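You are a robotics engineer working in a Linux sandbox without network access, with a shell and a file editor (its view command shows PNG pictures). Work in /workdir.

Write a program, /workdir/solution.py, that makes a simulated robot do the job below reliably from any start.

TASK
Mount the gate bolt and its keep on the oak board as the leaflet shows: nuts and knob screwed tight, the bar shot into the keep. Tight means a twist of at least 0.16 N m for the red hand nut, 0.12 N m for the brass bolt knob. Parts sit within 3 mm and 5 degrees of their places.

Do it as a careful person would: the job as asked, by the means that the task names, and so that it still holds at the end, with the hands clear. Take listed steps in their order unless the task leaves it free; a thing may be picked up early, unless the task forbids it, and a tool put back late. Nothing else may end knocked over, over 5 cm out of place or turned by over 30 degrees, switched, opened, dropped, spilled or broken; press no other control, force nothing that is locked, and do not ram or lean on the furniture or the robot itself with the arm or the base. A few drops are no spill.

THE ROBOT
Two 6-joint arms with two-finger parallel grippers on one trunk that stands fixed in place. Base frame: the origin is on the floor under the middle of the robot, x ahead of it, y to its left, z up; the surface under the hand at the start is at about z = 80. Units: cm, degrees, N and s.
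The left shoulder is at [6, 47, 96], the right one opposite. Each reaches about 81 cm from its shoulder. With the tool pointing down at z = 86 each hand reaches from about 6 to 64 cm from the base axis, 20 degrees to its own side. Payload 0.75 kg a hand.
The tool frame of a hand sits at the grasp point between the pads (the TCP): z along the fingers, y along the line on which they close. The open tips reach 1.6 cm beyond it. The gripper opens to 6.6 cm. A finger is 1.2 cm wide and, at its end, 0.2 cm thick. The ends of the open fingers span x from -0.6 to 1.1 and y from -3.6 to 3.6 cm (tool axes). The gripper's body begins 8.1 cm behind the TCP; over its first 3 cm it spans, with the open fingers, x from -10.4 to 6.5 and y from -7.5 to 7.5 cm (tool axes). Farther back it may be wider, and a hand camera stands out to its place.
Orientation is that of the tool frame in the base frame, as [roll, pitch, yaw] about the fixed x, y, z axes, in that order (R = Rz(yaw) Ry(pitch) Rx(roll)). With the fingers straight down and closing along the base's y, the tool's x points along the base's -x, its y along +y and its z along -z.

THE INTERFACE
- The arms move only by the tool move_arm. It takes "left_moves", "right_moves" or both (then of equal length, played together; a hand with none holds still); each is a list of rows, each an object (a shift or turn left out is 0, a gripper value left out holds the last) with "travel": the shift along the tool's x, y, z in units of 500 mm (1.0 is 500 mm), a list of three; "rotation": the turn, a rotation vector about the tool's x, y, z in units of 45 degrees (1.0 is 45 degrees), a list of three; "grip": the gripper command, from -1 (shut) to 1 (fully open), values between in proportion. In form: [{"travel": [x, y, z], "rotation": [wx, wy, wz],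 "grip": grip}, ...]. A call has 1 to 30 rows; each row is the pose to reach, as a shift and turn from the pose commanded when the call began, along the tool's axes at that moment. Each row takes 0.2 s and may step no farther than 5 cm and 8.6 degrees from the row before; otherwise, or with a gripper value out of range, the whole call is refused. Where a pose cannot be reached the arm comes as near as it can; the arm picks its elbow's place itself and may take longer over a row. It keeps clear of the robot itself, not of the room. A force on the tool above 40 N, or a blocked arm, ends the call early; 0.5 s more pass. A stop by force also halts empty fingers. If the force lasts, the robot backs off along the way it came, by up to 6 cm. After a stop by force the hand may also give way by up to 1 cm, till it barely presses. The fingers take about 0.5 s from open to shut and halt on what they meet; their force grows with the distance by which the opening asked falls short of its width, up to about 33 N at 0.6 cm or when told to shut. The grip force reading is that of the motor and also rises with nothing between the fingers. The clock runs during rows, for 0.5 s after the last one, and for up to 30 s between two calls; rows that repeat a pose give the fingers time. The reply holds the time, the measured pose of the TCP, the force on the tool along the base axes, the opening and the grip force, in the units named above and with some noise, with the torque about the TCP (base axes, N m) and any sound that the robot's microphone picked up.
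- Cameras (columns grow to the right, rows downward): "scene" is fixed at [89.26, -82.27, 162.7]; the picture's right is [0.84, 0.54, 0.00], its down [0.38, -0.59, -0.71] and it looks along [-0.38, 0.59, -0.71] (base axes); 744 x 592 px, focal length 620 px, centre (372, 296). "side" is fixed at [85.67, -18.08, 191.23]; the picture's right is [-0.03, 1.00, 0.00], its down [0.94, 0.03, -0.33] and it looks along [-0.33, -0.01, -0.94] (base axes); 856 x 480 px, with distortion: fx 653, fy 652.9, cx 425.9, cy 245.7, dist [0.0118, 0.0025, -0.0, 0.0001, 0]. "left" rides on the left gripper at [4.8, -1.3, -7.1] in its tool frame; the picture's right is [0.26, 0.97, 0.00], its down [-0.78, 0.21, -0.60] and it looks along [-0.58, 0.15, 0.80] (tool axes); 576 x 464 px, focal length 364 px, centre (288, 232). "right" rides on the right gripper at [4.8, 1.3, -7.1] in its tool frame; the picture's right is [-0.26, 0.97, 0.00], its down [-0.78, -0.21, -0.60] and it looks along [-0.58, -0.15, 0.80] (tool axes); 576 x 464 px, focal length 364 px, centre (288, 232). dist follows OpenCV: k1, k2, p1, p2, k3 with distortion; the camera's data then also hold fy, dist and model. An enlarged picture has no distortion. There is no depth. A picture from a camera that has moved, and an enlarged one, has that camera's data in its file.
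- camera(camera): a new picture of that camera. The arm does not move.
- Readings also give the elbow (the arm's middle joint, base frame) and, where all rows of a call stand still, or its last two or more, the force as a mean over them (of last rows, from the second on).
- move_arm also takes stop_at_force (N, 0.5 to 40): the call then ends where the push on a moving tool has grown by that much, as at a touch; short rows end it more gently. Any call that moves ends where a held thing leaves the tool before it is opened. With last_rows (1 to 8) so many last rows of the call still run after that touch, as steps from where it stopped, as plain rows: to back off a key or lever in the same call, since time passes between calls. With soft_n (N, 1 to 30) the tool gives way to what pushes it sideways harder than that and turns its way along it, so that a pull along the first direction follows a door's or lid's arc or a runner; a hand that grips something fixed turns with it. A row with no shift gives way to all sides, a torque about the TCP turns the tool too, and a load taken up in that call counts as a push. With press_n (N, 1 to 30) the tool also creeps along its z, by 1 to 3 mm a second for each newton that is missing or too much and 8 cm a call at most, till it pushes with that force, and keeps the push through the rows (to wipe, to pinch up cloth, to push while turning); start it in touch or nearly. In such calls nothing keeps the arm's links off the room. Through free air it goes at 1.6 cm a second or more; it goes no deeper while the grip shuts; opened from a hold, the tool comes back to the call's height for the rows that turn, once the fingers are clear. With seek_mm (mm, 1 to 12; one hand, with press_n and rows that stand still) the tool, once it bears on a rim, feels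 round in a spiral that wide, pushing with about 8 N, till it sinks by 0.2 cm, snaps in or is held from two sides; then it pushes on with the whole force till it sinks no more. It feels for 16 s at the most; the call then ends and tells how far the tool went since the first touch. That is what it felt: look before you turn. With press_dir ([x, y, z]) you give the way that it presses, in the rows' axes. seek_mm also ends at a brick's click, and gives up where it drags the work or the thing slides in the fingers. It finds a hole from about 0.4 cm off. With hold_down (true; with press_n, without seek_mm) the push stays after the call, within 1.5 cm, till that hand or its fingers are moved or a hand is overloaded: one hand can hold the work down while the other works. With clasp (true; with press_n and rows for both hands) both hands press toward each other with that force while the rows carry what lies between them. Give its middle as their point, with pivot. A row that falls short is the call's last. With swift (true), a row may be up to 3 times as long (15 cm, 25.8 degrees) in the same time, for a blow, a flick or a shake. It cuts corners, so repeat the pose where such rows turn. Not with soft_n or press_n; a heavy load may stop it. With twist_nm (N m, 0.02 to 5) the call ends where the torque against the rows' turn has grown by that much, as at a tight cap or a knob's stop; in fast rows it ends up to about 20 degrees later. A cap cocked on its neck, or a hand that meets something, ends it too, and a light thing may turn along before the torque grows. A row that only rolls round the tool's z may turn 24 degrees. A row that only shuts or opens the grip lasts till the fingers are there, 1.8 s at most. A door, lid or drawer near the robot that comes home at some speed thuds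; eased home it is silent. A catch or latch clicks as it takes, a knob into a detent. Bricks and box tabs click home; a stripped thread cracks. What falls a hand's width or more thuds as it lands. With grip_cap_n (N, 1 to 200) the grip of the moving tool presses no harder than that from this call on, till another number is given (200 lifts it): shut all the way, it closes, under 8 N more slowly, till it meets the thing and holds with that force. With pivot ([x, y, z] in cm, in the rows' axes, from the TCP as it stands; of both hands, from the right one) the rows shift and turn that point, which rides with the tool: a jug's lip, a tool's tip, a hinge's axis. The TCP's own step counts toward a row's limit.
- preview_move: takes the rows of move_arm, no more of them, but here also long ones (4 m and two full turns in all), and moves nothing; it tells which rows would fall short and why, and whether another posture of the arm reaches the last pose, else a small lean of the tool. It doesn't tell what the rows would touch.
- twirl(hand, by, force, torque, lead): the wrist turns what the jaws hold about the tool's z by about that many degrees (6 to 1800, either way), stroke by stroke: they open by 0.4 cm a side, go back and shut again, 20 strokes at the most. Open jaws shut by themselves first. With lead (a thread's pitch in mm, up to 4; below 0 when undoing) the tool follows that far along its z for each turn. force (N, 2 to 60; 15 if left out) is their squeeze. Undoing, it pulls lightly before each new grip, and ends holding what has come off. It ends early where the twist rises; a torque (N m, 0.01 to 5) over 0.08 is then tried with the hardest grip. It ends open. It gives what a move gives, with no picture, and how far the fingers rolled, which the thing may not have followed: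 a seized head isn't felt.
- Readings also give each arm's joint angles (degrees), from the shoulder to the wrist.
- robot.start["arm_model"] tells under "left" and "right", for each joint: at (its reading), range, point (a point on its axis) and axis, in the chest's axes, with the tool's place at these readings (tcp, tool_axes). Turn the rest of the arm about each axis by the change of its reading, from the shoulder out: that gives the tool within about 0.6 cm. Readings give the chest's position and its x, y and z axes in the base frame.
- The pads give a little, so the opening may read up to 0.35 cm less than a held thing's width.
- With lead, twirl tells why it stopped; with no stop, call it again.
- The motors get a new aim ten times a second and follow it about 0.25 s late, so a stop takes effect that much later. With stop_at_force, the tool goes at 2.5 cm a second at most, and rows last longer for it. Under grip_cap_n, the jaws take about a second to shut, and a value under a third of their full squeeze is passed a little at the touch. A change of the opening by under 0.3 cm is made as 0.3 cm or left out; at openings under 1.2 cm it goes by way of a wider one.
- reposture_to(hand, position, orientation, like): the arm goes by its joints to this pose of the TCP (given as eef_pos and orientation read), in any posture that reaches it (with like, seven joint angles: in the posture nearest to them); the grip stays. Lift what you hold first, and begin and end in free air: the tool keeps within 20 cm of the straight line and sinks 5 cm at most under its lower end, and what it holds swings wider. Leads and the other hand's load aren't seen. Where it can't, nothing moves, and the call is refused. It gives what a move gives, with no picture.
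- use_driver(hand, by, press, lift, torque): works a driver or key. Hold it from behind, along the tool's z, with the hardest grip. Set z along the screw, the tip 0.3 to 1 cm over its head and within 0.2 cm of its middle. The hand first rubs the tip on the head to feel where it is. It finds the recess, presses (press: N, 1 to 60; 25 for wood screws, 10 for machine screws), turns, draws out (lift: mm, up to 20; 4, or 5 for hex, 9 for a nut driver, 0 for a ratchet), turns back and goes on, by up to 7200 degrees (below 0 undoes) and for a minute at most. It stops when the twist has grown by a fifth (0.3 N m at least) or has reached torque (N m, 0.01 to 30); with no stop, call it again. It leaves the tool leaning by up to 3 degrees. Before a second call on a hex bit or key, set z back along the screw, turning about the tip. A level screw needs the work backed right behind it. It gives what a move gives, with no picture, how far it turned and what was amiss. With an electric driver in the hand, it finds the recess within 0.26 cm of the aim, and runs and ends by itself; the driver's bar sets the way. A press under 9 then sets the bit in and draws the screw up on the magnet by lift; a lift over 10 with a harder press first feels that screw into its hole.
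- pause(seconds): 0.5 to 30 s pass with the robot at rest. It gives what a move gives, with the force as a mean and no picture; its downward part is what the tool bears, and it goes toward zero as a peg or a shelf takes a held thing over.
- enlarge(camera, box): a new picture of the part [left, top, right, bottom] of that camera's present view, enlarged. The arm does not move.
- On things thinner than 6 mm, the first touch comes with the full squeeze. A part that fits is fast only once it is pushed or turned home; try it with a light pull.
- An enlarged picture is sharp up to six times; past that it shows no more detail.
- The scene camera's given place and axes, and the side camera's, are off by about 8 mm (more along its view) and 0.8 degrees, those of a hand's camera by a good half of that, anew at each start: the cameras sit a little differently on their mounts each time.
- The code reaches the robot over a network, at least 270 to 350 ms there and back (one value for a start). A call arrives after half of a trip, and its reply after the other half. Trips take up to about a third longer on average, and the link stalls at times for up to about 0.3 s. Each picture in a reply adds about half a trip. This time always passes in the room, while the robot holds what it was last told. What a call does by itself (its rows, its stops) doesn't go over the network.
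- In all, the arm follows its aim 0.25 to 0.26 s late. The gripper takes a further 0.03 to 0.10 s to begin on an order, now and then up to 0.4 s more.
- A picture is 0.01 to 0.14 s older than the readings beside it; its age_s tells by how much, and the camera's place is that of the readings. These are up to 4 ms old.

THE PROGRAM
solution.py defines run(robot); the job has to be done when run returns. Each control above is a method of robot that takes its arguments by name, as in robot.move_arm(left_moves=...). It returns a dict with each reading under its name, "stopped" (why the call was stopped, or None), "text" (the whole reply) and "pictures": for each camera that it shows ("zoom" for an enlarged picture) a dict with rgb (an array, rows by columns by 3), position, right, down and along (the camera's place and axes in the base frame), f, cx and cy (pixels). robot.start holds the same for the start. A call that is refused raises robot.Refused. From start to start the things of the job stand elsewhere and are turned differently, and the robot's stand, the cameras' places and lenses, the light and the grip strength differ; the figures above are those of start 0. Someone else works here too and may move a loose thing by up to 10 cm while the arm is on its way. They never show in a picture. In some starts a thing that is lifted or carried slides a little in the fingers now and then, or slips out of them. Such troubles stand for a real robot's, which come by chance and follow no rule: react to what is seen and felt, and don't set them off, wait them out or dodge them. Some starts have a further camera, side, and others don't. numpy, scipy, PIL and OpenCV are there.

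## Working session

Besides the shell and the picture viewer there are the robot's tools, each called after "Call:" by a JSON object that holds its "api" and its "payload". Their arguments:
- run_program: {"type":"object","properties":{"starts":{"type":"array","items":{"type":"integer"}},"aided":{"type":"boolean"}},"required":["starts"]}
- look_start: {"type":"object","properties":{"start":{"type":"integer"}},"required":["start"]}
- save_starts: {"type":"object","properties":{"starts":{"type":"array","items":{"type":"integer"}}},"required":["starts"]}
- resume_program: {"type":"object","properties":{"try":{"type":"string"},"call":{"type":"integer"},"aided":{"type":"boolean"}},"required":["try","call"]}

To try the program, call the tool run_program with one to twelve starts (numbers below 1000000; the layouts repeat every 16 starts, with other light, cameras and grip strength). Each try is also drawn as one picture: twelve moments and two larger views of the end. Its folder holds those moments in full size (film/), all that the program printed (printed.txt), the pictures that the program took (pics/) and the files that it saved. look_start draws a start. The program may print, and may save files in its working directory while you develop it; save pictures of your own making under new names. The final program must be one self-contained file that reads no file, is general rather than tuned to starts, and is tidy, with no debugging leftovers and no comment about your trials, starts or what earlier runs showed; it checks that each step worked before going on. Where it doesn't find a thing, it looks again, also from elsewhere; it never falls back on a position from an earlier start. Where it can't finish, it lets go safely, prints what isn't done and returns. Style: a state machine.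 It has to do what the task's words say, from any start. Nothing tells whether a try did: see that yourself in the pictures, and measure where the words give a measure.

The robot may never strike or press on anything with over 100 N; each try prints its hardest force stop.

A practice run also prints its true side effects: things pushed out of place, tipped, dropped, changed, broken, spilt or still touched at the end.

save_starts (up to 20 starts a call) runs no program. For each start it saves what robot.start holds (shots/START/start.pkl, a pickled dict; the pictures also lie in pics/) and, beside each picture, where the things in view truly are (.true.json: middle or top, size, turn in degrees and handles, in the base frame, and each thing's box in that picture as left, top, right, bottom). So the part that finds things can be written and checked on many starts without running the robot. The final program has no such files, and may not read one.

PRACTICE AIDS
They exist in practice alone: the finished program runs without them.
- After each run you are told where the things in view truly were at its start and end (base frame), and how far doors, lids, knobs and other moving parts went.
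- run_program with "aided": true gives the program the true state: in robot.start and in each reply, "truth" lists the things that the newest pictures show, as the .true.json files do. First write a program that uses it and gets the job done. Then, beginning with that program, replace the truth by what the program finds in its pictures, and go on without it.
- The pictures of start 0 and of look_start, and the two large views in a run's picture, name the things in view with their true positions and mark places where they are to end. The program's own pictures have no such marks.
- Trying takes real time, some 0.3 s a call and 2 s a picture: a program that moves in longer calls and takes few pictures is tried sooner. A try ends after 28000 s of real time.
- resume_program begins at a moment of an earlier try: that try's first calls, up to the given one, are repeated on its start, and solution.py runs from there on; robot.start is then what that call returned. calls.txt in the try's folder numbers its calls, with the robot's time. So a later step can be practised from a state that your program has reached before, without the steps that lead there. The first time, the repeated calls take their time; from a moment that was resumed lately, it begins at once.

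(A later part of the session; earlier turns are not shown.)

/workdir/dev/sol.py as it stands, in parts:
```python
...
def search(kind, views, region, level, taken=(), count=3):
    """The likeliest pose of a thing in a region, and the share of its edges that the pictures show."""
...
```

Call:
{"api": "run_program", "payload": {"starts": [49,50,51,52,54,56,57,58]}}

```text
start 49: the program ran to its end; ended at 2183 s after 1075 calls; force stops 0; side effects: none; picture: runs/037_start49/film.png
truly, at the start (base frame, cm): bolt plate middle [36.4, 18.7, 82.7], turned -153.0 degrees; bolt keep middle [41.5, -8.7, 81.5], turned 2.0 degrees; square steel bar middle [27.0, 12.5, 82.3], turned -90.0 degrees; red hand nut middle [32.4, 4.6, 82.3], turned 17.0 degrees; red hand nut middle [20.4, -3.4, 81.4], turned 113.0 degrees; red hand nut middle [29.7, -4.8, 82.3], turned -20.0 degrees; brass bolt knob middle [27.0, -15.6, 81.2], turned -15.0 degrees; oak sample board middle [35.0, -25.0, 82.4], turned -90.0 degrees; gate bolt parts board middle [32.0, 5.5, 80.9], turned -90.0 degrees; twenty-two millimetre spanner middle [48.8, -13.9, 80.4], turned -88.0 degrees; twenty-four millimetre spanner middle [49.6, -41.5, 80.5], turned 91.0 degrees; small padlock shackle middle [64.6, -23.2, 85.2], slid to 0.8 (shut 0.0, open 0.8); blue padlock shackle middle [57.5, 12.5, 80.6], slid to 0.95 (shut 0.0, open 0.9); small padlock middle [64.6, -23.2, 81.6], turned 145.0 degrees; blue padlock middle [61.3, 14.2, 80.9], turned -65.0 degrees
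truly, at the end (base frame, cm): bolt plate middle [35.3, -25.2, 84.6], turned 94.0 degrees; bolt keep middle [35.9, -33.9, 84.6], turned -87.0 degrees; square steel bar middle [35.5, -27.2, 84.5], turned 93.0 degrees; red hand nut middle [33.9, -34.0, 85.3], turned 150.0 degrees; red hand nut middle [33.4, -26.3, 85.3], turned -59.0 degrees; red hand nut middle [37.3, -24.1, 85.3], turned 122.0 degrees; brass bolt knob middle [35.5, -27.2, 86.9], turned 51.0 degrees; oak sample board middle [35.5, -27.2, 82.4], turned -86.0 degrees; gate bolt leaflet middle [32.4, -63.2, 93.3], turned -93.0 degrees; gate bolt parts board middle [32.0, 5.5, 80.9], turned -90.0 degrees
truly, parts that move: small padlock shackle slides from 0 (shut) to 8 (open) mm: 8 at the start, 8 to 8 on the way, 8 at the end; blue padlock shackle slides from 0 (shut) to 9 (open) mm: 9.5 at the start, 9.5 to 9.5 on the way, 9.5 at the end; big padlock shackle slides from 0 (shut) to 11 (open) mm: 10.5 at the start, 10.5 to 10.5 on the way, 10.5 at the end; vice jaw slides from 0 (shut) to 80 (open) mm: -0 at the start, -0 to -0 on the way, -0 at the end; vice screw bar turns from 0 (shut) to 200 (open) degrees: -0 at the start, -0 to -0 on the way, -0 at the end
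[541] bar, insert: the right arm stopped in row 3 (right hand): the held thing left the tool; the commanded pose is now the measured one
[738] bar, shoot: the bar does not go home
[827] knob, pick: the knob is not where it was
[874] knob, pick: the knob is not where it was
end 2183s todo 0 cpu 267 rss 322

start 50: the program ran to its end; ended at 2018 s after 979 calls; force stops 0; side effects: none; picture: runs/037_start50/film.png
truly, at the start (base frame, cm): bolt plate middle [52.7, 29.1, 82.0], turned -177.0 degrees; bolt keep middle [41.5, 7.3, 81.9], turned -115.0 degrees; square steel bar middle [35.4, 32.2, 81.5], turned 89.0 degrees; red hand nut middle [47.9, 16.7, 82.3], turned -93.0 degrees; red hand nut middle [41.0, 39.5, 81.4], turned -144.0 degrees; red hand nut middle [30.9, 13.3, 81.4], turned -166.0 degrees; brass bolt knob middle [31.0, 4.9, 81.2], turned -115.0 degrees; oak sample board middle [45.0, -10.0, 82.4], turned -90.0 degrees; gate bolt parts board middle [43.0, 19.4, 80.9], turned -93.0 degrees; twenty-two millimetre spanner middle [58.8, 1.1, 80.4], turned -88.0 degrees
truly, at the end (base frame, cm): bolt plate middle [43.2, -7.0, 84.6], turned 76.0 degrees; bolt keep middle [41.0, -15.5, 84.6], turned -104.0 degrees; square steel bar middle [42.6, -9.2, 84.5], turned -104.0 degrees; red hand nut middle [40.9, -7.5, 85.3], turned 92.0 degrees; red hand nut middle [39.1, -15.0, 85.3], turned -81.0 degrees; red hand nut middle [45.3, -6.6, 85.3], turned 57.0 degrees; brass bolt knob middle [47.9, -14.2, 82.3], turned 84.0 degrees; oak sample board middle [42.6, -9.0, 82.4], turned -104.0 degrees; twenty-two millimetre spanner middle [58.8, 1.1, 80.4], turned -88.0 degrees; twenty-four millimetre spanner middle [59.6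, -26.5, 80.5], turned 91.0 degrees; gate bolt parts board middle [42.9, 19.9, 80.9], turned -93.0 degrees; gate bolt leaflet middle [44.3, -47.1, 93.3], turned -90.0 degrees; small padlock shackle middle [74.6, -8.2, 85.2], slid to 0.8 (shut 0.0, open 0.8); small padlock middle [74.6, -8.2, 81.6], turned 145.0 degrees; large lock nut middle [62.0, -45.5, 81.3], turned -90.0 degrees
truly, parts that move: small padlock shackle slides from 0 (shut) to 8 (open) mm: 8 at the start, 8 to 8 on the way, 8 at the end; big padlock shackle slides from 0 (shut) to 11 (open) mm: 10.5 at the start, 10.5 to 10.5 on the way, 10.5 at the end; blue padlock shackle slides from 0 (shut) to 9 (open) mm: 9.5 at the start, 9.5 to 9.5 on the way, 9.5 at the end; vice jaw slides from 0 (shut) to 80 (open) mm: -0 at the start, -0 to -0 on the way, -0 at the end; vice screw bar turns from 0 (shut) to 200 (open) degrees: -0 at the start, -0 to -0 on the way, -0 at the end
[616] nut 3, tighten: the oak board is not where it was
[884] knob, seat: the right arm cannot reach that far
[934] knob, plan: the knob is not found
[979] knob, pick: the knob is not where it was
end 2017s todo 1 cpu 217 rss 313

start 51: the program ran to its end; ended at 2546 s after 1311 calls; force stops 1, the hardest at 45 N; side effects: gb nut2 is still touched; picture: runs/037_start51/film.png
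truly, at the start (base frame, cm): bolt plate middle [45.1, 22.9, 81.9], turned -162.0 degrees; bolt keep middle [46.7, -11.3, 81.6], turned 84.0 degrees; square steel bar middle [32.0, 12.5, 82.3], turned -90.0 degrees; red hand nut middle [42.0, 3.0, 82.3], turned -90.0 degrees; red hand nut middle [60.4, -14.6, 81.4], turned 97.0 degrees; red hand nut middle [27.5, 23.9, 81.4], turned -14.0 degrees; brass bolt knob middle [47.5, 7.1, 81.2], turned -119.0 degrees; gate bolt parts board middle [37.0, 5.5, 80.9], turned -90.0 degrees; oak sample board middle [40.0, -25.0, 82.4], turned -90.0 degrees; twenty-two millimetre spanner middle [53.8, -13.9, 80.4], turned -88.0 degrees; blue padlock shackle middle [62.5, 12.5, 80.6], slid to 0.95 (shut 0.0, open 0.9); blue padlock middle [66.3, 14.2, 80.9], turned -65.0 degrees; twenty-four millimetre spanner middle [54.6, -41.5, 80.5], turned 91.0 degrees; blue padlock key middle [68.2, 15.1, 80.9], turned -65.0 degrees; small padlock shackle middle [69.6, -23.2, 85.2], slid to 0.8 (shut 0.0, open 0.8); small padlock middle [69.6, -23.2, 81.6], turned 145.0 degrees
truly, at the end (base frame, cm): bolt plate middle [41.8, -23.4, 84.6], turned 100.0 degrees; bolt keep middle [43.3, -32.0, 84.6], turned -80.0 degrees; square steel bar middle [42.1, -25.3, 84.5], turned 100.0 degrees; red hand nut middle [43.6, -22.1, 85.3], turned 63.0 degrees; red hand nut middle [41.4, -32.4, 85.3], turned 107.0 degrees; red hand nut middle [40.0, -24.8, 85.3], turned -15.0 degrees; brass bolt knob middle [40.5, -26.5, 85.7], turned -73.0 degrees; oak sample board middle [42.2, -25.4, 82.4], turned -80.0 degrees; twenty-two millimetre spanner middle [53.8, -13.9, 80.4], turned -88.0 degrees; twenty-four millimetre spanner middle [54.6, -41.5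, 80.5], turned 91.0 degrees; small padlock shackle middle [69.6, -23.2, 85.2], slid to 0.8 (shut 0.0, open 0.8); small padlock middle [69.6, -23.2, 81.6], turned 145.0 degrees; gate bolt parts board middle [37.1, 5.5, 80.9], turned -90.0 degrees; gate bolt leaflet middle [40.1, -60.4, 93.3], turned -91.0 degrees; big padlock shackle middle [71.3, -48.4, 86.2], slid to 1.05 (shut 0.0, open 1.1); large lock nut middle [57.0, -60.5, 81.3], turned -90.0 degrees
truly, parts that move: blue padlock shackle slides from 0 (shut) to 9 (open) mm: 9.5 at the start, 9.5 to 9.5 on the way, 9.5 at the end; small padlock shackle slides from 0 (shut) to 8 (open) mm: 8 at the start, 8 to 8 on the way, 8 at the end; vice jaw slides from 0 (shut) to 80 (open) mm: -0 at the start, -0 to -0 on the way, -0 at the end; vice screw bar turns from 0 (shut) to 200 (open) degrees: -0 at the start, -0 to -0 on the way, -0 at the end; green padlock shackle slides from 0 (shut) to 8 (open) mm: 8 at the start, 8 to 8 on the way, 8 at the end; big padlock shackle slides from 0 (shut) to 11 (open) mm: 10.5 at the start, 10.5 to 10.5 on the way, 10.5 at the end
[836] bar, shoot: the bar does not go into the guide
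[992] bar, shoot: the bar does not go home
[1210] knob, screw: the knob is not on its thread
[1258] knob, pick: the knob is not where it was
[1311] knob, pick: the right arm stopped in row 5 (right hand): the force on the tool passed its limit at 45 N (the readings are from after the stop); the commanded pose is now the measured one
end 2546s todo 1 cpu 296 rss 314

start 52: the program ran to its end; ended at 279 s after 139 calls; force stops 0; side effects: none; picture: runs/037_start52/film.png
truly, at the start (base frame, cm): bolt plate middle [54.4, 12.5, 81.5], turned -111.0 degrees; bolt keep middle [54.6, -18.8, 81.0], turned -85.0 degrees; square steel bar middle [30.4, 9.0, 80.6], turned 94.0 degrees; red hand nut middle [45.2, -1.3, 82.3], turned -47.0 degrees; red hand nut middle [31.2, -7.7, 81.4], turned 12.0 degrees; red hand nut middle [53.8, -0.7, 81.4], turned 85.0 degrees; brass bolt knob middle [32.3, -13.4, 81.2], turned 23.0 degrees; gate bolt parts board middle [42.0, 0.5, 80.9], turned -90.0 degrees; oak sample board middle [45.0, -30.0, 82.4], turned -90.0 degrees; twenty-two millimetre spanner middle [58.8, -18.9, 80.4], turned -88.0 degrees; blue padlock shackle middle [67.5, 7.5, 80.6], slid to 0.95 (shut 0.0, open 0.9); blue padlock middle [71.3, 9.2, 80.9], turned -65.0 degrees; blue padlock key middle [73.2, 10.1, 80.9], turned -65.0 degrees
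truly, at the end (base frame, cm): bolt plate middle [61.4, 7.0, 81.0], turned -98.0 degrees; bolt keep middle [54.6, -18.8, 81.0], turned -85.0 degrees; square steel bar middle [30.4, 9.0, 80.6], turned 94.0 degrees; red hand nut middle [45.2, -1.3, 82.3], turned -47.0 degrees; red hand nut middle [31.2, -7.7, 81.4], turned 12.0 degrees; red hand nut middle [53.8, -0.7, 81.4], turned 85.0 degrees; brass bolt knob middle [32.3, -13.4, 81.2], turned 23.0 degrees; oak sample board middle [45.0, -30.0, 82.4], turned -90.0 degrees
truly, parts that move: blue padlock shackle slides from 0 (shut) to 9 (open) mm: 9.5 at the start, 9.5 to 9.5 on the way, 9.5 at the end; small padlock shackle slides from 0 (shut) to 8 (open) mm: 8 at the start, 8 to 8 on the way, 8 at the end; vice jaw slides from 0 (shut) to 80 (open) mm: -0 at the start, -0 to -0 on the way, -0 at the end; vice screw bar turns from 0 (shut) to 200 (open) degrees: -0 at the start, -0 to -0 on the way, -0 at the end; green padlock shackle slides from 0 (shut) to 8 (open) mm: 8 at the start, 8 to 8 on the way, 8 at the end
[50] bolt plate, pick: the bolt plate is not where it was
[95] bolt plate, plan: the bolt plate is out of reach
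[139] bolt plate, plan: the bolt plate is out of reach
end 278s todo 7 cpu 77 rss 312

start 54: the program ran to its end; ended at 1879 s after 919 calls; force stops 0; side effects: none; picture: runs/037_start54/film.png
truly, at the start (base frame, cm): bolt plate middle [46.0, 28.7, 82.4], turned 21.0 degrees; bolt keep middle [34.0, 2.9, 81.9], turned -33.0 degrees; square steel bar middle [35.8, 20.8, 82.3], turned -87.0 degrees; red hand nut middle [40.5, 9.9, 82.3], turned 57.0 degrees; red hand nut middle [59.2, 15.1, 81.4], turned 137.0 degrees; red hand nut middle [53.4, -1.0, 81.4], turned 12.0 degrees; brass bolt knob middle [55.1, 8.6, 81.2], turned 84.0 degrees; oak sample board middle [45.0, -15.0, 82.4], turned -90.0 degrees; gate bolt parts board middle [41.1, 14.1, 80.9], turned -87.0 degrees; twenty-two millimetre spanner middle [58.8, -3.9, 80.4], turned -88.0 degrees; vice jaw middle [67.0, 62.0, 87.0], slid to -0.0 (shut 0.0, open 8.0); blue padlock shackle middle [67.5, 22.5, 80.6], slid to 0.95 (shut 0.0, open 0.9); blue padlock middle [71.3, 24.2, 80.9], turned -65.0 degrees; blue padlock key middle [73.2, 25.1, 80.9], turned -65.0 degrees; twenty-four millimetre spanner middle [59.6, -31.5, 80.5], turned 91.0 degrees; small padlock shackle middle [74.6, -13.2, 85.2], slid to 0.8 (shut 0.0, open 0.8)
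truly, at the end (base frame, cm): bolt plate middle [43.2, -14.2, 84.6], turned 92.0 degrees; bolt keep middle [43.4, -22.9, 84.6], turned 91.0 degrees; square steel bar middle [43.3, -16.2, 84.5], turned 91.0 degrees; red hand nut middle [45.2, -13.2, 85.3], turned -84.0 degrees; red hand nut middle [41.2, -15.3, 85.3], turned -110.0 degrees; red hand nut middle [41.4, -23.0, 85.3], turned -3.0 degrees; brass bolt knob middle [43.3, -16.2, 86.9], turned -52.0 degrees
truly, parts that move: vice jaw slides from 0 (shut) to 80 (open) mm: -0 at the start, -0 to -0 on the way, -0 at the end; blue padlock shackle slides from 0 (shut) to 9 (open) mm: 9.5 at the start, 9.5 to 9.5 on the way, 9.5 at the end; small padlock shackle slides from 0 (shut) to 8 (open) mm: 8 at the start, 8 to 8 on the way, 8 at the end; vice screw bar turns from 0 (shut) to 200 (open) degrees: -0 at the start, -0 to -0 on the way, -0 at the end; green padlock shackle slides from 0 (shut) to 8 (open) mm: 8 at the start, 8 to 8 on the way, 8 at the end; big padlock shackle slides from 0 (shut) to 11 (open) mm: 10.5 at the start, 10.5 to 10.5 on the way, 10.5 at the end
end 1879s todo 0 cpu 166 rss 301

start 56: the program ran to its end; ended at 1423 s after 667 calls; force stops 0; side effects: none; picture: runs/037_start56/film.png
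truly, at the start (base frame, cm): bolt plate middle [56.2, 22.5, 82.0], turned 32.0 degrees; bolt keep middle [39.1, -16.7, 81.0], turned 44.0 degrees; square steel bar middle [39.3, 13.7, 81.8], turned 55.0 degrees; red hand nut middle [52.8, 10.3, 82.3], turned -126.0 degrees; red hand nut middle [53.4, -11.6, 81.4], turned -100.0 degrees; red hand nut middle [59.9, -22.8, 81.4], turned -132.0 degrees; brass bolt knob middle [36.5, -1.2, 81.2], turned 115.0 degrees; gate bolt leaflet middle [48.7, -63.9, 93.3], turned -91.0 degrees; gate bolt parts board middle [47.5, 6.3, 80.9], turned -89.0 degrees; small lock nut middle [67.0, -69.0, 81.2], turned -90.0 degrees; wing nut middle [67.0, -77.5, 81.8], turned -90.0 degrees; large lock nut middle [67.0, -60.5, 81.3], turned -90.0 degrees; oak sample board middle [50.0, -25.0, 82.4], turned -90.0 degrees; blue padlock shackle middle [72.5, 12.5, 80.6], slid to 0.95 (shut 0.0, open 0.9)
truly, at the end (base frame, cm): bolt plate middle [50.0, -22.7, 84.6], turned -92.0 degrees; bolt keep middle [49.3, -30.7, 85.1], turned 107.0 degrees; square steel bar middle [39.3, 13.7, 81.8], turned 55.0 degrees; red hand nut middle [47.6, -31.3, 85.6], turned -116.0 degrees; red hand nut middle [52.0, -21.8, 85.3], turned -160.0 degrees; red hand nut middle [47.9, -23.6, 85.3], turned 147.0 degrees; brass bolt knob middle [36.5, -1.2, 81.2], turned 115.0 degrees; oak sample board middle [49.9, -24.7, 82.4], turned -92.0 degrees; twenty-four millimetre spanner middle [64.6, -41.5, 80.5], turned 91.0 degrees; twenty-two millimetre spanner middle [63.8, -13.9, 80.4], turned -88.0 degrees; small padlock shackle middle [79.6, -23.2, 85.2], slid to 0.8 (shut 0.0, open 0.8); small padlock middle [79.6, -23.2, 81.6], turned 145.0 degrees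; gate bolt leaflet middle [48.8, -65.9, 93.3], turned -92.0 degrees; large lock nut middle [67.0, -60.5, 81.3], turned -90.0 degrees; big padlock shackle middle [81.3, -48.4, 86.2], slid to 1.05 (shut 0.0, open 1.1); big padlock middle [81.3, -48.5, 81.9], turned -82.0 degrees
truly, parts that move: blue padlock shackle slides from 0 (shut) to 9 (open) mm: 9.5 at the start, 9.5 to 9.5 on the way, 9.5 at the end; vice jaw slides from 0 (shut) to 80 (open) mm: -0 at the start, -0 to -0 on the way, -0 at the end; vice screw bar turns from 0 (shut) to 200 (open) degrees: -0 at the start, -0 to -0 on the way, -0 at the end; small padlock shackle slides from 0 (shut) to 8 (open) mm: 8 at the start, 8 to 8 on the way, 8 at the end; big padlock shackle slides from 0 (shut) to 11 (open) mm: 10.5 at the start, 10.5 to 10.5 on the way, 10.5 at the end
[539] nut 3, screw: the oak board is not where it was
[603] nut 3, screw: the oak board is not where it was
[667] nut 3, screw: the oak board is not where it was
end 1421s todo 3 cpu 138 rss 313

start 57: the program ran to its end; ended at 1357 s after 663 calls; force stops 0; side effects: none; picture: runs/037_start57/film.png
truly, at the start (base frame, cm): bolt plate middle [44.4, 26.9, 81.6], turned -146.0 degrees; bolt keep middle [26.8, -1.8, 81.7], turned -177.0 degrees; square steel bar middle [21.5, 30.2, 81.2], turned 107.0 degrees; red hand nut middle [26.2, 13.4, 82.3], turned 170.0 degrees; red hand nut middle [54.5, 0.1, 81.4], turned 0.0 degrees; red hand nut middle [33.4, 4.4, 82.3], turned 149.0 degrees; brass bolt knob middle [22.6, 8.2, 81.4], turned 177.0 degrees; oak sample board middle [35.0, -15.0, 82.4], turned -90.0 degrees; twenty-two millimetre spanner middle [48.8, -3.9, 80.4], turned -88.0 degrees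; gate bolt parts board middle [32.0, 15.5, 80.9], turned -90.0 degrees; blue padlock shackle middle [57.5, 22.5, 80.6], slid to 0.95 (shut 0.0, open 0.9); small padlock shackle middle [64.6, -13.2, 85.2], slid to 0.8 (shut 0.0, open 0.8); blue padlock middle [61.3, 24.2, 80.9], turned -65.0 degrees; small padlock middle [64.6, -13.2, 81.6], turned 145.0 degrees; blue padlock key middle [63.2, 25.1, 80.9], turned -65.0 degrees; twenty-four millimetre spanner middle [49.6, -31.5, 80.5], turned 91.0 degrees
truly, at the end (base frame, cm): bolt plate middle [32.9, -14.5, 84.6], turned 94.0 degrees; bolt keep middle [33.6, -23.1, 84.6], turned -86.0 degrees; square steel bar middle [19.9, 29.3, 80.6], turned 101.0 degrees; red hand nut middle [31.0, -15.7, 85.3], turned -122.0 degrees; red hand nut middle [31.6, -23.3, 85.3], turned 142.0 degrees; red hand nut middle [34.8, -13.4, 85.3], turned -11.0 degrees; brass bolt knob middle [22.6, 8.2, 81.4], turned -174.0 degrees; oak sample board middle [33.1, -16.5, 82.4], turned -86.0 degrees; gate bolt parts board middle [32.0, 15.5, 80.9], turned -90.0 degrees; gate bolt leaflet middle [34.9, -55.4, 93.3], turned -96.0 degrees
truly, parts that move: blue padlock shackle slides from 0 (shut) to 9 (open) mm: 9.5 at the start, 9.5 to 9.5 on the way, 9.5 at the end; small padlock shackle slides from 0 (shut) to 8 (open) mm: 8 at the start, 8 to 8 on the way, 8 at the end; big padlock shackle slides from 0 (shut) to 11 (open) mm: 10.5 at the start, 10.5 to 10.5 on the way, 10.5 at the end; vice jaw slides from 0 (shut) to 80 (open) mm: -0 at the start, -0 to -0 on the way, -0 at the end; vice screw bar turns from 0 (shut) to 200 (open) degrees: -0 at the start, -0 to -0 on the way, -0 at the end
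[575] bar, pick: the left arm stopped in row 7 (left hand): the held thing left the tool; the commanded pose is now the measured one
[621] bar, plan: the bar is out of reach
[663] bar, plan: the bar is out of reach
end 1357s todo 2 cpu 139 rss 316

start 58: the program ran to its end; ended at 2168 s after 996 calls; force stops 0; side effects: none; picture: runs/037_start58/film.png
truly, at the start (base frame, cm): bolt plate middle [36.2, 30.9, 82.2], turned 27.0 degrees; bolt keep middle [50.1, 3.2, 81.5], turned -113.0 degrees; square steel bar middle [27.0, 22.5, 82.3], turned -90.0 degrees; red hand nut middle [37.7, 11.6, 82.3], turned 109.0 degrees; red hand nut middle [54.1, 14.8, 81.4], turned 117.0 degrees; red hand nut middle [22.6, 25.8, 81.4], turned -85.0 degrees; brass bolt knob middle [44.3, 9.0, 81.2], turned 147.0 degrees; oak sample board middle [35.0, -15.0, 82.4], turned -90.0 degrees; twenty-two millimetre spanner middle [52.3, -0.9, 80.4], turned -92.0 degrees; gate bolt parts board middle [32.0, 15.5, 80.9], turned -90.0 degrees; small padlock shackle middle [64.6, -13.2, 85.2], slid to 0.8 (shut 0.0, open 0.8); small padlock middle [64.6, -13.2, 81.6], turned 145.0 degrees; twenty-four millimetre spanner middle [49.6, -31.5, 80.5], turned 91.0 degrees; blue padlock shackle middle [57.5, 22.5, 80.6], slid to 0.95 (shut 0.0, open 0.9); blue padlock middle [61.3, 24.2, 80.9], turned -65.0 degrees; seventeen millimetre spanner middle [72.1, -4.3, 80.3], turned -109.0 degrees
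truly, at the end (base frame, cm): bolt plate middle [33.5, -14.8, 84.6], turned 90.0 degrees; bolt keep middle [33.6, -23.5, 84.6], turned 90.0 degrees; square steel bar middle [33.5, -16.8, 84.5], turned 90.0 degrees; red hand nut middle [35.6, -13.9, 85.3], turned 154.0 degrees; red hand nut middle [31.6, -23.6, 85.3], turned 149.0 degrees; red hand nut middle [31.6, -15.9, 85.3], turned -22.0 degrees; brass bolt knob middle [33.5, -16.8, 86.9], turned -65.0 degrees; gate bolt leaflet middle [33.1, -52.7, 93.3], turned -94.0 degrees; oak sample board middle [33.6, -16.9, 82.4], turned -90.0 degrees; gate bolt parts board middle [31.9, 15.4, 80.9], turned -90.0 degrees
truly, parts that move: small padlock shackle slides from 0 (shut) to 8 (open) mm: 8 at the start, 8 to 8 on the way, 8 at the end; blue padlock shackle slides from 0 (shut) to 9 (open) mm: 9.5 at the start, 9.5 to 9.5 on the way, 9.5 at the end; big padlock shackle slides from 0 (shut) to 11 (open) mm: 10.5 at the start, 10.5 to 10.5 on the way, 10.5 at the end; vice jaw slides from 0 (shut) to 80 (open) mm: -0 at the start, -0 to -0 on the way, -0 at the end; vice screw bar turns from 0 (shut) to 200 (open) degrees: -0 at the start, -0 to -0 on the way, -0 at the end
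[85] bolt plate, seat: the right arm stopped in row 3 (right hand): the held thing left the tool; the commanded pose is now the measured one
[169] keep, pick: the keep is not where it was
[654] bar, pick: the left arm stopped in row 7 (left hand): the held thing left the tool; the commanded pose is now the measured one
[812] knob, hand_over: the left arm stopped in row 6 (left hand): the held thing left the tool; the commanded pose is now the measured one
end 2168s todo 0 cpu 232 rss 320
```

```bash
cd /workdir; cat dev/tr.sh; grep -n "=====\|PRINT" runs/037_start56/trace.txt | grep -v "SCREW" | cut -c1-70 | awk '{$1="";printf "%s;", $0}' | sed 's/===== //g; s/ cpu [0-9]*//g' | cut -c1-1500
```

```text
#!/bin/bash
# tr.sh RUN [from] [to] : the trace without the survey's travels
grep -v "travel .* to \[ *[0-9.]* *-\?[0-9.]* 1[01][0-9]" /workdir/runs/$1/trace.txt | awk -v a=${2:-0} -v b=${3:-99999} '/^\[[0-9]/{n=substr($1,2)+0} n>=a&&n<=b' | sed 's/ [0-9]*s\]/]/;s/  */ /g;s/\[ /[/g' | cut -c1-${W:-170}
 0s] CALIBRATE bolt plate; 76s] PLAN bolt plate; 76s] PICK bolt plate; 124s] RELAY bolt plate; 139s] PLAN bolt plate; 139s] PICK bolt plate; 168s] SEAT bolt plate; 202s] CHECK bolt plate; 202s] PRINT bolt plate: done; 202s] PLAN bolt plate; 202s] PICK keep; 225s] SEAT keep; 249s] CHECK keep; 249s] PRINT keep: done; 249s] PLAN keep; 249s] PICK nut 1; 287s] RELAY nut 1; 300s] PLAN nut 1; 300s] PICK nut 1; 324s] SEAT nut 1; 507s] TIGHTEN nut 1; 532s] PRINT nut 1: done; 532s] PLAN nut 1; 532s] PICK nut 2; 539s] PLAN nut 2; 539s] PICK nut 2; 566s] SEAT nut 2; 771s] TIGHTEN nut 2; 788s] PRINT nut 2: done; 788s] PLAN nut 2; 788s] PICK nut 3; 813s] RELAY nut 3; 825s] PLAN nut 3; 825s] PICK nut 3; 853s] SEAT nut 3; 1127s] PRINT nut 3, screw: the oak board is not where it was; 1127s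] RECOVER nut 3; 1135s] SURVEY nut 3; 1208s] PLAN nut 3; 1274s] PRINT nut 3, screw: the oak board is not where it was; 1274s] RECOVER nut 3; 1281s] SURVEY nut 3; 1355s] PLAN nut 3; 1421s] PRINT nut 3, screw: the oak board is not where it was;
```

```bash
cd /workdir; awk '{t=$2; sub("s]","",t)} /^\[/{if(t>=225&&t<=250 || t>=853&&t<=1128)print}' runs/037_start56/trace.txt | grep -v "close_in\|=====" | sed 's/ [0-9]*s\]/]/;s/  */ /g;s/\[ /[/g' | cut -c1-150
```

```text
[119] sight_held share 0.80 d[0.07 0.01 0.13] [1.21 -0.86 -0.15] w1.91 nominal [0.23 0.01 2.61]
[120] travel right to [49.84 -29.74 89.31] lean 2 miss [-0.07 -0.15 -0.19] q [23. 27. 84. -3. 68. -68.]
[122] sight_oak share 0.67 d[0.01 0.02 -0.01] [0.16 -0.28 -0.07] [49.87 -25.85 83.59] z[-0.01 0.02 1. ] yaw-89.2
[122] sight_marks 0.67 [-0. -0.] -0.00 | 0.63 [-0. 0.] 0.20
[124] sight_held share 0.63 d[0. 0.01 -0.03] [-0.65 0.21 -0.33] w1.91 nominal [0.22 0.02 2.64]
[126] sight_marks 0.64 [-0.01 -0.12] -0.15 | 0.00 [0. -0.] 0.00
[129] settle 0.024 miss [-0.02 -0. -0.01 -0.09 -0.04 0.13]
[131] sight_held share 0.51 d[0.67 0.02 0.05] [0.09 -4.29 -0.4 ] w1.93 nominal [0.19 0.03 2.59]
[131] lower True part-goal [0.02 0.09 0.61 1.13 0.46 -0.19] entry 1.2
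[133] sight_held share 0.62 d[-0.03 -0. -0.02] [-0.11 0.92 0.45] w1.93 nominal [0.22 0.03 2.61]
[133] is_down True [0. 0.05 0.04 -0.71 -0.01 0.35]
[137] sight_oak share 0.63 d[0.02 0.04 -0.03] [0.17 -0.06 -0.18] [49.79 -25.87 83.53] z[-0.01 0.02 1. ] yaw-89.3
[137] sight_marks 0.63 [-0. 0.] 0.00 | 0.62 [-0. -0.] 0.13
[137] refit keep share 0.58 d[0.02 0. -0.02] [-0.24 -1.02 0.46] [6.72 0. -0.02] z[-0.02 0. 1. ] yaw0.5
[137] PRINT keep: done
[137] fetch right carry cost 6.2 thing [54.45 -12.14 79.88] z[0. -0. 1.] yaw-0.0 spot [44. -9. 80.9]
```

```bash
cd /workdir; cat > dev/tt.sh <<'E'
#!/bin/bash
# tt.sh RUN t0 t1 : the trace between two clock times
grep -v "travel .* to \[ *[0-9.]* *-\?[0-9.]* 1[01][0-9]" /workdir/runs/$1/trace.txt | awk -v a=$2 -v b=$3 '/^\[[0-9]/{t=$2+0} t>=a&&t<=b' | sed 's/ [0-9]*s\]/]/;s/  */ /g;s/\[ /[/g;s/ cpu [0-9]*//;s/-0\. /0 /g;s/-0\.\]/0]/g;s/; the commanded.*//' | cut -c1-${W:-150}
E
cat > dev/st.sh <<'E'
#!/bin/bash
grep "=====\|PRINT" /workdir/runs/$1/trace.txt | grep -v "= SCREW\|= PLAN\|: done" | sed 's/===== //g; s/ cpu [0-9]*//g;s/PRINT/!!/;s/; the commanded.*//' | tr '\n' ';'; echo
E
chmod +x dev/*.sh; dev/tt.sh 037_start56 853 1128 | grep -v "close_in\|=====" | sed 's/ d\[.*\] \(\[.*\] z\)/ \1/'
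```

```text
[400] sight_held share 0.81 d[-0.09 -0.05 0.08] [0.55 -1.55 0. ] w2.28 nominal [0.39 -0.01 3.7 ]
[402] travel right to [44.75 -33.11 90.74] lean 4 miss [-0.04 0.04 -0.17] q [21. 14. 102. -2. 61. -164.]
[404] sight_oak share 0.67 [49.81 -26.24 83.57] z[-0.02 0.01 1. ] yaw-91.8
[404] sight_marks 0.68 [0 0] -0.00 | 0.79 [0 0] 0.25
[406] sight_held share 0.81 d[-0.02 0. 0.02] [-0.2 0.32 -0.01] w2.28 nominal [0.41 0 3.68]
[408] sight_marks 0.65 [0.03 0.04] 0.06 | 0.00 [0. 0] 0.00
[409] settle 0.017 miss [-0.01 -0.01 -0.06 0.04 -0.03 0.02]
[411] sight_held share 0.80 d[0.04 0.02 -0.01] [0.43 -0.71 0 ] w2.28 nominal [0.37 0 3.69]
[413] sight_held share 0.81 d[0.05 0.07 0.06] [1.7 -1.53 0 ] w2.28 nominal [0.3 0.05 3.63]
[413] lower False part-goal [0.26 -0.03 1.04 -1.15 1.15 0.04] entry 0.9
[415] wind False 232 twist 0.075 q5 60
[417] sight_marks 0.57 [-0.03 -0.04] -0.08 | 0.83 [0. -0.01] 0.91
[420] sight_move [-0.01 -0.02 0.09] of [0.04 -0.15 0.99] shares [0.59, 0.59, 0.59]
[420] is_fast False
[423] travel right to [44.49 -33.21 90.47] lean 5 miss [-0.05 -0.01 -0.11] q [20. 13. 104. -1. 58. -166.]
[425] sight_oak share 0.69 [49.83 -26.28 83.72] z[-0.03 -0.01 1. ] yaw-91.6
[425] sight_marks 0.69 [0. 0.] -0.01 | 0.70 [-0.05 -0.01] 0.75
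[427] sight_held share 0.82 d[-0.05 -0.04 0.04] [-0.82 1.09 -0.01] w2.23 nominal [0.36 0.03 3.59]
[429] sight_marks 0.67 [0.08 0.06] -0.33 | 0.00 [0. 0] 0.00
[431] settle 0.045 miss [-0.02 -0.04 -0.03 0.05 0.18 0.15]
[433] sight_held share 0.84 d[0.14 0.07 0.05] [1.7 -3.51 0.04] w2.23 nominal [0.21 0.05 3.53]
[435] sight_held share 0.85 d[0.09 0.01 0.03] [0.2 -2.28 0.03] w2.23 nominal [0.12 0.02 3.49]
[435] lower False part-goal [0.2 -0.16 1.04 0.42 1.37 0.02] entry 0.9
[437] wind False 232 twist 0.081 q5 57
[439] sight_marks 0.57 [-0.08 -0.07] -0.01 | 0.90 [0. 0] 0.21
[442] sight_move [0.01 -0.02 0.05] of [0.05 -0.22 0.85] shares [0.64, 0.64, 0.64]
[442] is_fast False
[445] travel right to [44.37 -33.23 90.29] lean 11 miss [-0.08 0.18 -0.03] q [21. 10. 109. -3. 50. -163.]
[447] sight_oak share 0.69 [49.76 -26.23 83.61] z[0 0 1.] yaw-91.3
[447] sight_marks 0.66 [0. 0.] 0.02 | 0.67 [-0.01 0 ] 0.39
[449] sight_held share 0.84 d[0.01 0.01 0.05] [0.35 -0.5 0. ] w2.23 nominal [0.12 0.03 3.44]
[451] sight_marks 0.66 [0.04 0.09] 0.05 | 0.00 [0. 0] 0.00
[453] settle 0.039 miss [0 -0.04 -0.04 -0.04 -0.11 0.1 ]
[455] sight_held share 0.84 d[0.02 0.01 0.01] [0.15 -0.47 0. ] w2.23 nominal [0.1 0.03 3.43]
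[457] sight_held share 0.84 d[0.03 0.01 0.01] [0.12 -0.8 0.01] w2.23 nominal [0.07 0.03 3.41]
[457] lower False part-goal [0.22 -0.07 1.06 0.07 0.02 0.34] entry 0.9
[459] wind False 232 twist 0.035 q5 55
[461] sight_marks 0.63 [-0.05 -0.08] -1.00 | 0.00 [0. 0] 0.00
[464] sight_move [-0.02 -0.03 0.04] of [0.08 -0.27 0.86] shares [0.67, 0.67, 0.67]
[464] is_fast False
[467] travel right to [44.41 -33.16 90.22] lean 11 miss [-0.19 0.04 -0.08] q [21. 10. 110. -4. 50. -162.]
[469] sight_oak share 0.70 [49.8 -26.22 83.72] z[-0.03 -0.01 1. ] yaw-91.5
[469] sight_marks 0.69 [0. 0] 0.00 | 0.69 [-0.06 -0.01] 0.46
[471] sight_held share 0.84 d[0.05 0.03 0.02] [0.69 -1.23 0.01] w2.23 nominal [0.01 0.04 3.38]
[473] sight_marks 0.69 [0.07 0.04] -0.06 | 0.00 [0. 0] 0.00
[476] settle 0.032 miss [0.03 0.01 -0.05 0.13 -0.16 -0.16]
[478] sight_held share 0.86 d[0.04 0.01 0.02] [0.06 -1.05 0.01] w2.23 nominal [-0.02 0.03 3.35]
[480] sight_held share 0.85 d[0.06 0.03 0.01] [0.62 -1.45 0.01] w2.23 nominal [-0.09 0.03 3.32]
[480] lower False part-goal [0.14 -0.06 1.14 -0.16 0.74 0.14] entry 0.9
[481] wind True 232 twist 0.132 q5 -41
[483] sight_marks 0.56 [0.03 0.11] 0.01 | 0.84 [0. 0.] -0.04
[486] sight_move [-0.01 0.01 0.12] of [-0.04 0.2 0.78] shares [0.62, 0.61, 0.59]
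[486] is_fast False
[488] travel right to [44.42 -33.28 90.07] lean 17 miss [-0.02 -0.04 -0.23] q [22. 7. 115. -6. 42. -160.]
[490] sight_oak share 0.69 [49.76 -26.19 83.69] z[-0.03 -0.01 1. ] yaw-91.3
[490] sight_marks 0.69 [0. 0] -0.02 | 0.70 [-0.07 -0.01] 0.45
[492] sight_held share 0.86 d[0.05 0.01 0.01] [0.14 -1.29 0.01] w2.23 nominal [-0.13 0.02 3.29]
[494] sight_marks 0.69 [0.06 0.03] -0.14 | 0.00 [0. 0] 0.00
[498] settle 0.072 miss [-0.07 0.02 0.03 -0.48 -0.13 0.02]
[500] sight_held share 0.87 d[0.13 0.03 0.03] [0.64 -3.13 0.01] w2.23 nominal [-0.25 0.01 3.22]
[502] sight_held share 0.90 d[0.1 0.03 0.02] [0.75 -2.1 -0.01] w2.23 nominal [-0.34 0.01 3.17]
[502] lower False part-goal [0.17 0.14 1.15 0.06 1.31 0.36] entry 0.9
[504] wind False 232 twist 0.041 q5 50
[506] sight_marks 0.62 [0. -0.02] -1.01 | 0.00 [0. 0] 0.00
[509] sight_move [0.06 0. 0. ] of [0 -0.09 0.67] shares [0.69, 0.69, 0.69]
[509] is_fast False
[512] travel right to [44.18 -33.13 89.9 ] lean 23 miss [0.2 -0.23 0.06] q [24. 5. 120. -13. 34. -151.]
[514] sight_oak share 0.69 [49.72 -26.07 83.72] z[-0.03 0 1. ] yaw-91.2
[514] sight_marks 0.68 [0. 0] 0.01 | 0.69 [-0.08 -0.01] 0.10
[516] sight_held share 0.90 d[0.02 0.01 0.01] [0.24 -0.35 0 ] w2.23 nominal [-0.36 0.01 3.15]
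[518] sight_marks 0.65 [0.11 -0.01] -0.12 | 0.00 [0. 0] 0.00
[523] settle 0.047 miss [-0.03 -0.04 0.02 -0.27 0.28 -0.03]
[525] sight_held share 0.90 d[-0.01 0. -0.02] [0.19 0.11 0. ] w2.23 nominal [-0.36 0.02 3.18]
[527] sight_held share 0.90 d[0.01 0.02 0 ] [0.34 -0.15 0. ] w2.23 nominal [-0.37 0.03 3.17]
[527] lower False part-goal [0.11 -0.01 0.83 -0.35 -0.28 0.49] entry 0.9
[529] wind False 232 twist 0.099 q5 48
[531] sight_marks 0.59 [0.19 0.12] 0.26 | 0.00 [0. 0] 0.00
[534] sight_move [-0.02 -0.05 0.22] of [-0.09 0.01 0.29] shares [0.67, 0.68, 0.68]
[535] is_fast True
[539] sight_oak share 0.35 [49.79 -26.29 83.69] z[-0.03 0 1. ] yaw-90.9
[539] PRINT nut 3, screw: the oak board is not where it was
```

```bash
cd /workdir; cat dev/ov.py | head -20; python - <<'E'
import cv2,numpy as np
fs=['0137_refit','0404_marks','0425_marks','0514_marks','0539_oak']
ims=[cv2.imread(f'runs/037_start56/ov/{f}.jpg')[:,480:] for f in fs]
ims=[i[:386] for i in ims]; ims.append(cv2.imread('runs/037_start56/ov/0539_oak.jpg')[:386,:480])
cv2.imwrite('/tmp/a.png',np.vstack([np.hstack(ims[:3]),np.hstack(ims[3:])]))
E
```

```text
import sys,glob,cv2,numpy as np
# ov.py RUN first last [filter]
fs=[f for f in sorted(glob.glob(f'/workdir/runs/{sys.argv[1]}/ov/*.jpg')) if int(sys.argv[2])<=int(f.split('/')[-1][:4])<=int(sys.argv[3]) and (len(sys.argv)<5 or any(w in f for w in sys.argv[4].split(',')))]
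t=[]
for f in fs:
    im=cv2.imread(f);t+=[im[40:440,i:i+480].copy() for i in range(0,im.shape[1],480)];t[-im.shape[1]//480][:20]=im[:20,:480]
t=t[:12];n=4 if len(t)>6 else 3
while len(t)%n:t.append(0*t[0])
im=np.vstack([np.hstack(t[i:i+n]) for i in range(0,len(t),n)]);cv2.imwrite('/tmp/a.png',cv2.resize(im,None,fx=.8,fy=.8,interpolation=cv2.INTER_AREA) if n==4 else im)
```

View /tmp/a.png

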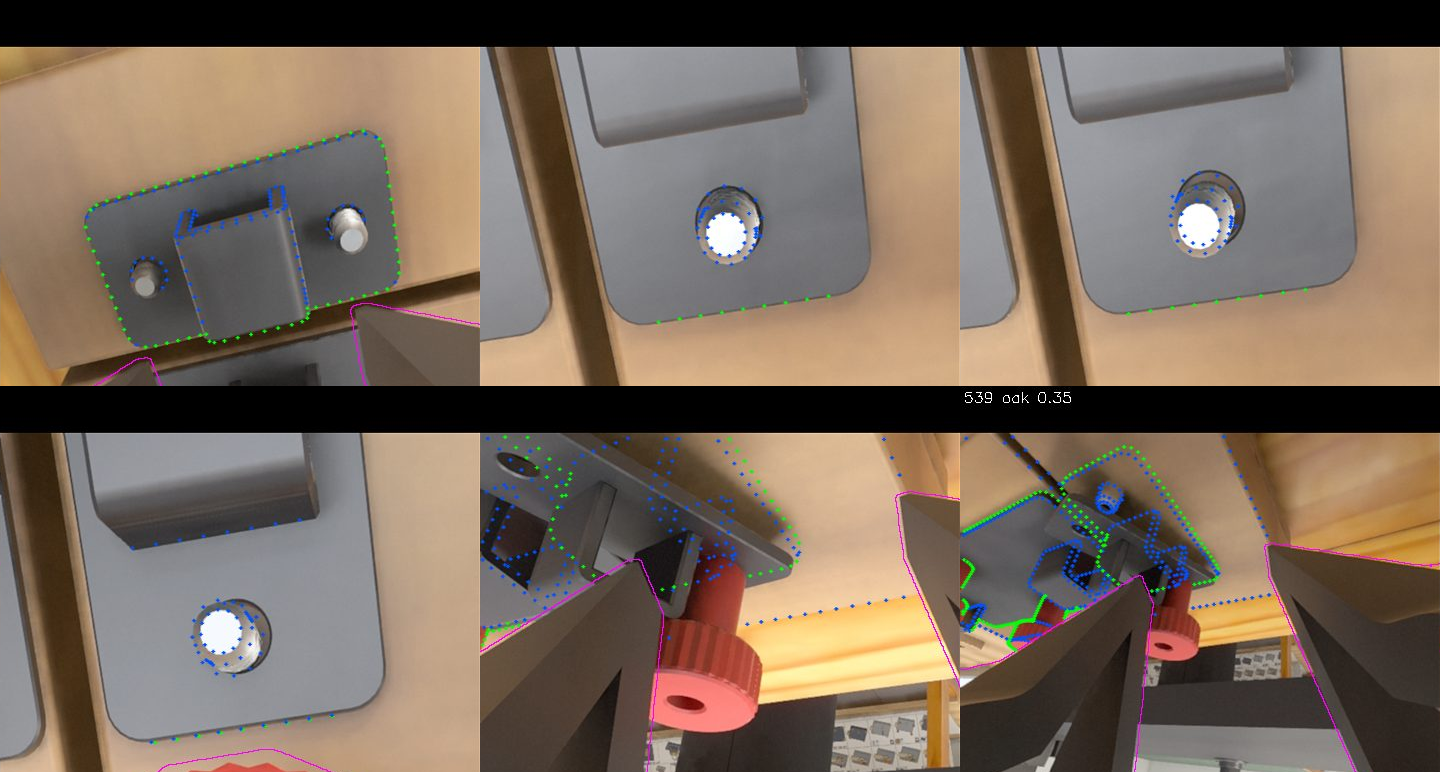

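```bash
cd /workdir; cat > dev/seats.py <<'E'
import sys,re,glob
for pat in sys.argv[1:]:
  for f in sorted(glob.glob(f'/workdir/runs/{pat}*/trace.txt')):
    cur=None;out=[]
    for l in open(f):
        m=re.search(r'===== (\w+) (.*) cpu',l)
        if m:
            cur=m[1]=='SEAT'
            if cur:out.append(f'\n  {m[2]:10s} @{l.split()[0][1:]}')
        elif cur:
            m=re.search(r'lower (\w+) part-goal \[(.*?)\]',l)
            if m:v=[float(x) for x in m[2].split()];out.append(f' | {m[1][0]} {v[0]:.2f} {v[1]:.2f} z{v[2]:.2f}')
            m=re.search(r'(is_fast|is_down) (\w+)',l)
            if m:out.append(' OK' if m[2]=='True' else ' no')
    print(f.split('/')[-2],''.join(out))
E
python dev/seats.py 037 | grep -v "plate.*| T[^|]*OK$\|keep.*@[0-9]* | T[^|]*OK$"
```

```text
037_start49 
  nut 1      @145 | T 0.08 0.04 z0.72 OK
  nut 2      @250 | F 0.22 -0.09 z0.99 no | T 0.03 0.06 z0.75 OK
  nut 3      @375 | T 0.20 0.02 z0.64 OK
  knob       @969 | F -0.07 -0.02 z0.79 OK
037_start50 
  nut 1      @160 | T -0.04 0.01 z0.70 OK
  nut 2      @330 | T -0.06 0.05 z0.62 OK
  nut 3      @447 | F -0.08 0.23 z0.91 no | T -0.02 0.05 z0.64 OK
  knob       @847 | T -0.49 -0.12 z0.62 no | T -0.25 0.13 z0.44
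037_start51 
  nut 1      @163 | F 0.06 0.24 z0.93 no | T -0.03 0.03 z0.68 OK
  nut 2      @312 | T -0.00 -0.01 z0.59 OK
  nut 3      @426 | T 0.10 -0.06 z0.74 OK
  knob       @1163 | T 0.28 -0.34 z0.29 no | T -1.03 -1.04 z-0.81 OK
037_start52 
037_start54 
  nut 1      @163 | T -0.06 -0.08 z0.60 OK
  nut 2      @364 | T -0.09 -0.01 z0.54 OK
  nut 3      @487 | T -0.05 -0.11 z0.62 OK
  knob       @764 | F 0.41 -0.00 z0.75 no | F -0.04 0.03 z0.74 OK
037_start56 
  nut 1      @175 | T -0.02 0.10 z0.70 OK
  nut 2      @280 | T -0.05 0.12 z0.67 OK
  nut 3      @400 | F 0.26 -0.03 z1.04 no | F 0.20 -0.16 z1.04 no | F 0.22 -0.07 z1.06 no | F 0.14 -0.06 z1.14 no | F 0.17 0.14 z1.15 no | F 0.11 -0.01 z0.83 OK
037_start57 
  nut 1      @140 | T -0.10 0.06 z0.70 OK
  nut 2      @312 | T -0.08 -0.06 z0.62 OK
  nut 3      @453 | T -0.08 -0.11 z0.60 OK
037_start58 
  bolt plate @84
  nut 1      @288 | T 0.04 -0.03 z0.67 OK
  nut 2      @405 | T -0.03 -0.01 z0.67 OK
  nut 3      @527 | T -0.10 -0.19 z0.62 OK
  knob       @884 | F -0.02 -0.14 z0.75 OK
```

```bash
cd /workdir; for f in runs/030_*/trace.txt runs/037_*/trace.txt; do awk '/=====/{n=$5} {a=b;b=c;c=$3} /lower/{ if(a=="sight_held") printf "%s:%s ", n, $4}' $f; done; echo; dev/tt.sh 037_start50 1690 1800 | head -0; dev/st.sh 037_start50 | cut -c900-; dev/tr.sh 037_start50 825 890 | cut -c1-150
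```

```text
nut:True nut:True bolt:False bolt:False nut:True nut:True knob:False keep:True nut:True nut:False nut:True knob:True nut:False nut:True nut:True nut:True bolt:True nut:True knob:False bolt:True nut:True nut:True nut:False nut:False nut:False nut:False nut:False nut:False knob:False 
 bar;[739 1543s] INSERT bar;[762 1587s] SHOOT bar;[790 1633s] SHOOT bar;[806 1660s] SHOOT bar;[820 1683s] PICK knob;[831 1705s] HAND_OVER knob;[847 1737s] SEAT knob;[884 1803s] !! knob, seat: the right arm cannot reach that far;[884 1803s] RECOVER knob;[893 1820s] SURVEY knob;[934 1893s] !! knob, plan: the knob is not found;[934 1893s] RECOVER knob;[938 1921s] SURVEY knob;[977 1989s] PICK knob;[979 2017s] !! knob, pick: the knob is not where it was;
[827] settle 0.073 miss [0.07 0.01 0.03 -0.07 0.01 -0.21]
[829] close_in miss [0.04 -0.07 0.06 0.09 -0.19 -0.15] w0.99
[829] grasp share 0.51 d[-0.08 -0.03 -0.01] [-0.06 0.42 0. ] w0.99
[831] sight_held share 0.71 d[0.04 0.04 0.05] [0.51 -2.17 -0.07] w0.99 nominal [1.92 0.04 1.18]
[831] ===== HAND_OVER knob cpu 161
[832] travel left to [37. 4. 91.] lean 35 miss [0.05 0.09 -0.24] q [42. 31. 81. 38. 62. -59.]
[833] sight_held share 0.73 d[-0.1 -0.01 -0.03] [0.13 0.57 0.04] w0.99 nominal [1.95 0.03 1.09]
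[834] travel right to [37.85 -4.37 95. ] lean 58 miss [0.04 0.04 0.44] q [37. 25. 97. 71. 53. 112.]
[840] settle 0.019 miss [-0. -0.07 0.05 -0.03 0.02 -0.16]
[843] close_in miss [-0.07 -0.02 0.1 0.19 0.13 0.03] w2.38
[843] grasp share 0.67 d[0.07 -0.01 -0.06] [-0.2 -0.77 0. ] w2.38
[847] sight_held share 0.77 d[-0.22 0.13 -0.04] [0.95 1.29 -0. ] w2.38 nominal [0.6 0.05 5.03]
[847] ===== SEAT knob cpu 161
[849] travel right to [39.82 -10.3 92.73] lean 2 miss [-0.01 -0.02 -0.04] q [47. 32. 69. 1. 81. -160.]
[851] sight_oak share 0.68 d[-0.06 -0.05 -0.22] [1.24 0.53 0.6 ] [42.32 -9.01 83.57] z[-0.03 -0.01 1. ] yaw-104.0
[851] refit bar share 0.82 d[0.15 -0. 0.02] [-0. -0. -0.07] [-0.02 0.08 1. ] z[-0. 0. 1.] yaw-0.2
[851] sight_marks 0.72 [-0. 0.01] -0.02 | 0.89 [-0. 0.] 0.18
[853] sight_held share 0.76 d[0. -0. 0.01] [0.01 -0.22 0.01] w2.38 nominal [0.6 0.05 5.02]
[855] sight_marks 0.69 [0.01 -0.05] -0.21 | 0.90 [-0.01 0.01] 0.27
[860] settle 0.025 miss [-0.01 -0.02 -0.2 -0.19 0.13 -0.14]
[862] sight_held share 0.64 d[0.42 -0.26 -0.05] [-3.5 -6.03 0.08] w2.38 nominal [0.12 -0.05 5.08]
[862] lower True part-goal [-0.49 -0.12 0.62 -2.15 6.51 -0.03] entry 0.72
[864] sight_marks 0.58 [-0.01 -0.02] -0.12 | 0.65 [0.06 -0.02] 0.16
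[867] sight_move [-0. 0.01 -0.02] of [0.04 -0.17 0.75] shares [0.59, 0.59, 0.59]
[867] is_fast False
[869] travel right to [39.43 -10.51 92.49] lean 7 miss [0.04 0.1 -0.03] q [49. 26. 80. -4. 68. -158.]
[871] sight_oak share 0.58 d[0. -0.06 -0.1 ] [-0.13 -0.8 0.28] [42.16 -9.01 83.54] z[-0. -0. 1.] yaw-103.4
[871] refit bar share 0.75 d[0.21 -0.02 0.01] [-0. -0. -0.4] [0.19 0.06 1.01] z[-0. 0. 1.] yaw-0.6
[871] sight_marks 0.64 [0. 0.01] -0.04 | 0.80 [-0. 0.] -0.34
[873] sight_held share 0.65 d[0.52 -0.3 0.1 ] [-5.32 -8.33 -0.13] w2.38 nominal [-0.46 -0.16 4.93]
[875] sight_marks 0.57 [0.03 -0. ] 0.40 | 0.72 [-0.06 -0.01] -0.07
[880] settle 0.033 miss [-0.02 0.03 -0.26 0.01 0.24 -0.08]
[882] sight_held share 0.69 d[0.16 -0.16 0.12] [-3.02 -2.49 -0.17] w2.38 nominal [-0.63 -0.25 4.76]
[884] sight_held share 0.72 d[-0.06 -0.12 0.02] [-1.82 0.82 0.04] w2.35 nominal [-0.61 -0.38 4.73]
[884] lower True part-goal [-0.25 0.13 0.44 1.81 0.75 -0.02] entry 0.72
[884] wind FAIL 322 twist -0.028 q5 -150
[884] PRINT knob, seat: the right arm cannot reach that far
[884] ===== RECOVER knob cpu 169
[888] travel right to [49.31 -17.38 87.7 ] lean 19 miss [-0.02 -0.1 -0.01] q [42. 39. 69. -20. 73. -101.]
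[889] sight_held share 0.58 d[-0.18 -0.02 -0.02] [0.01 2.69 0.31] w2.35 nominal [-0.46 -0.46 4.79]
```

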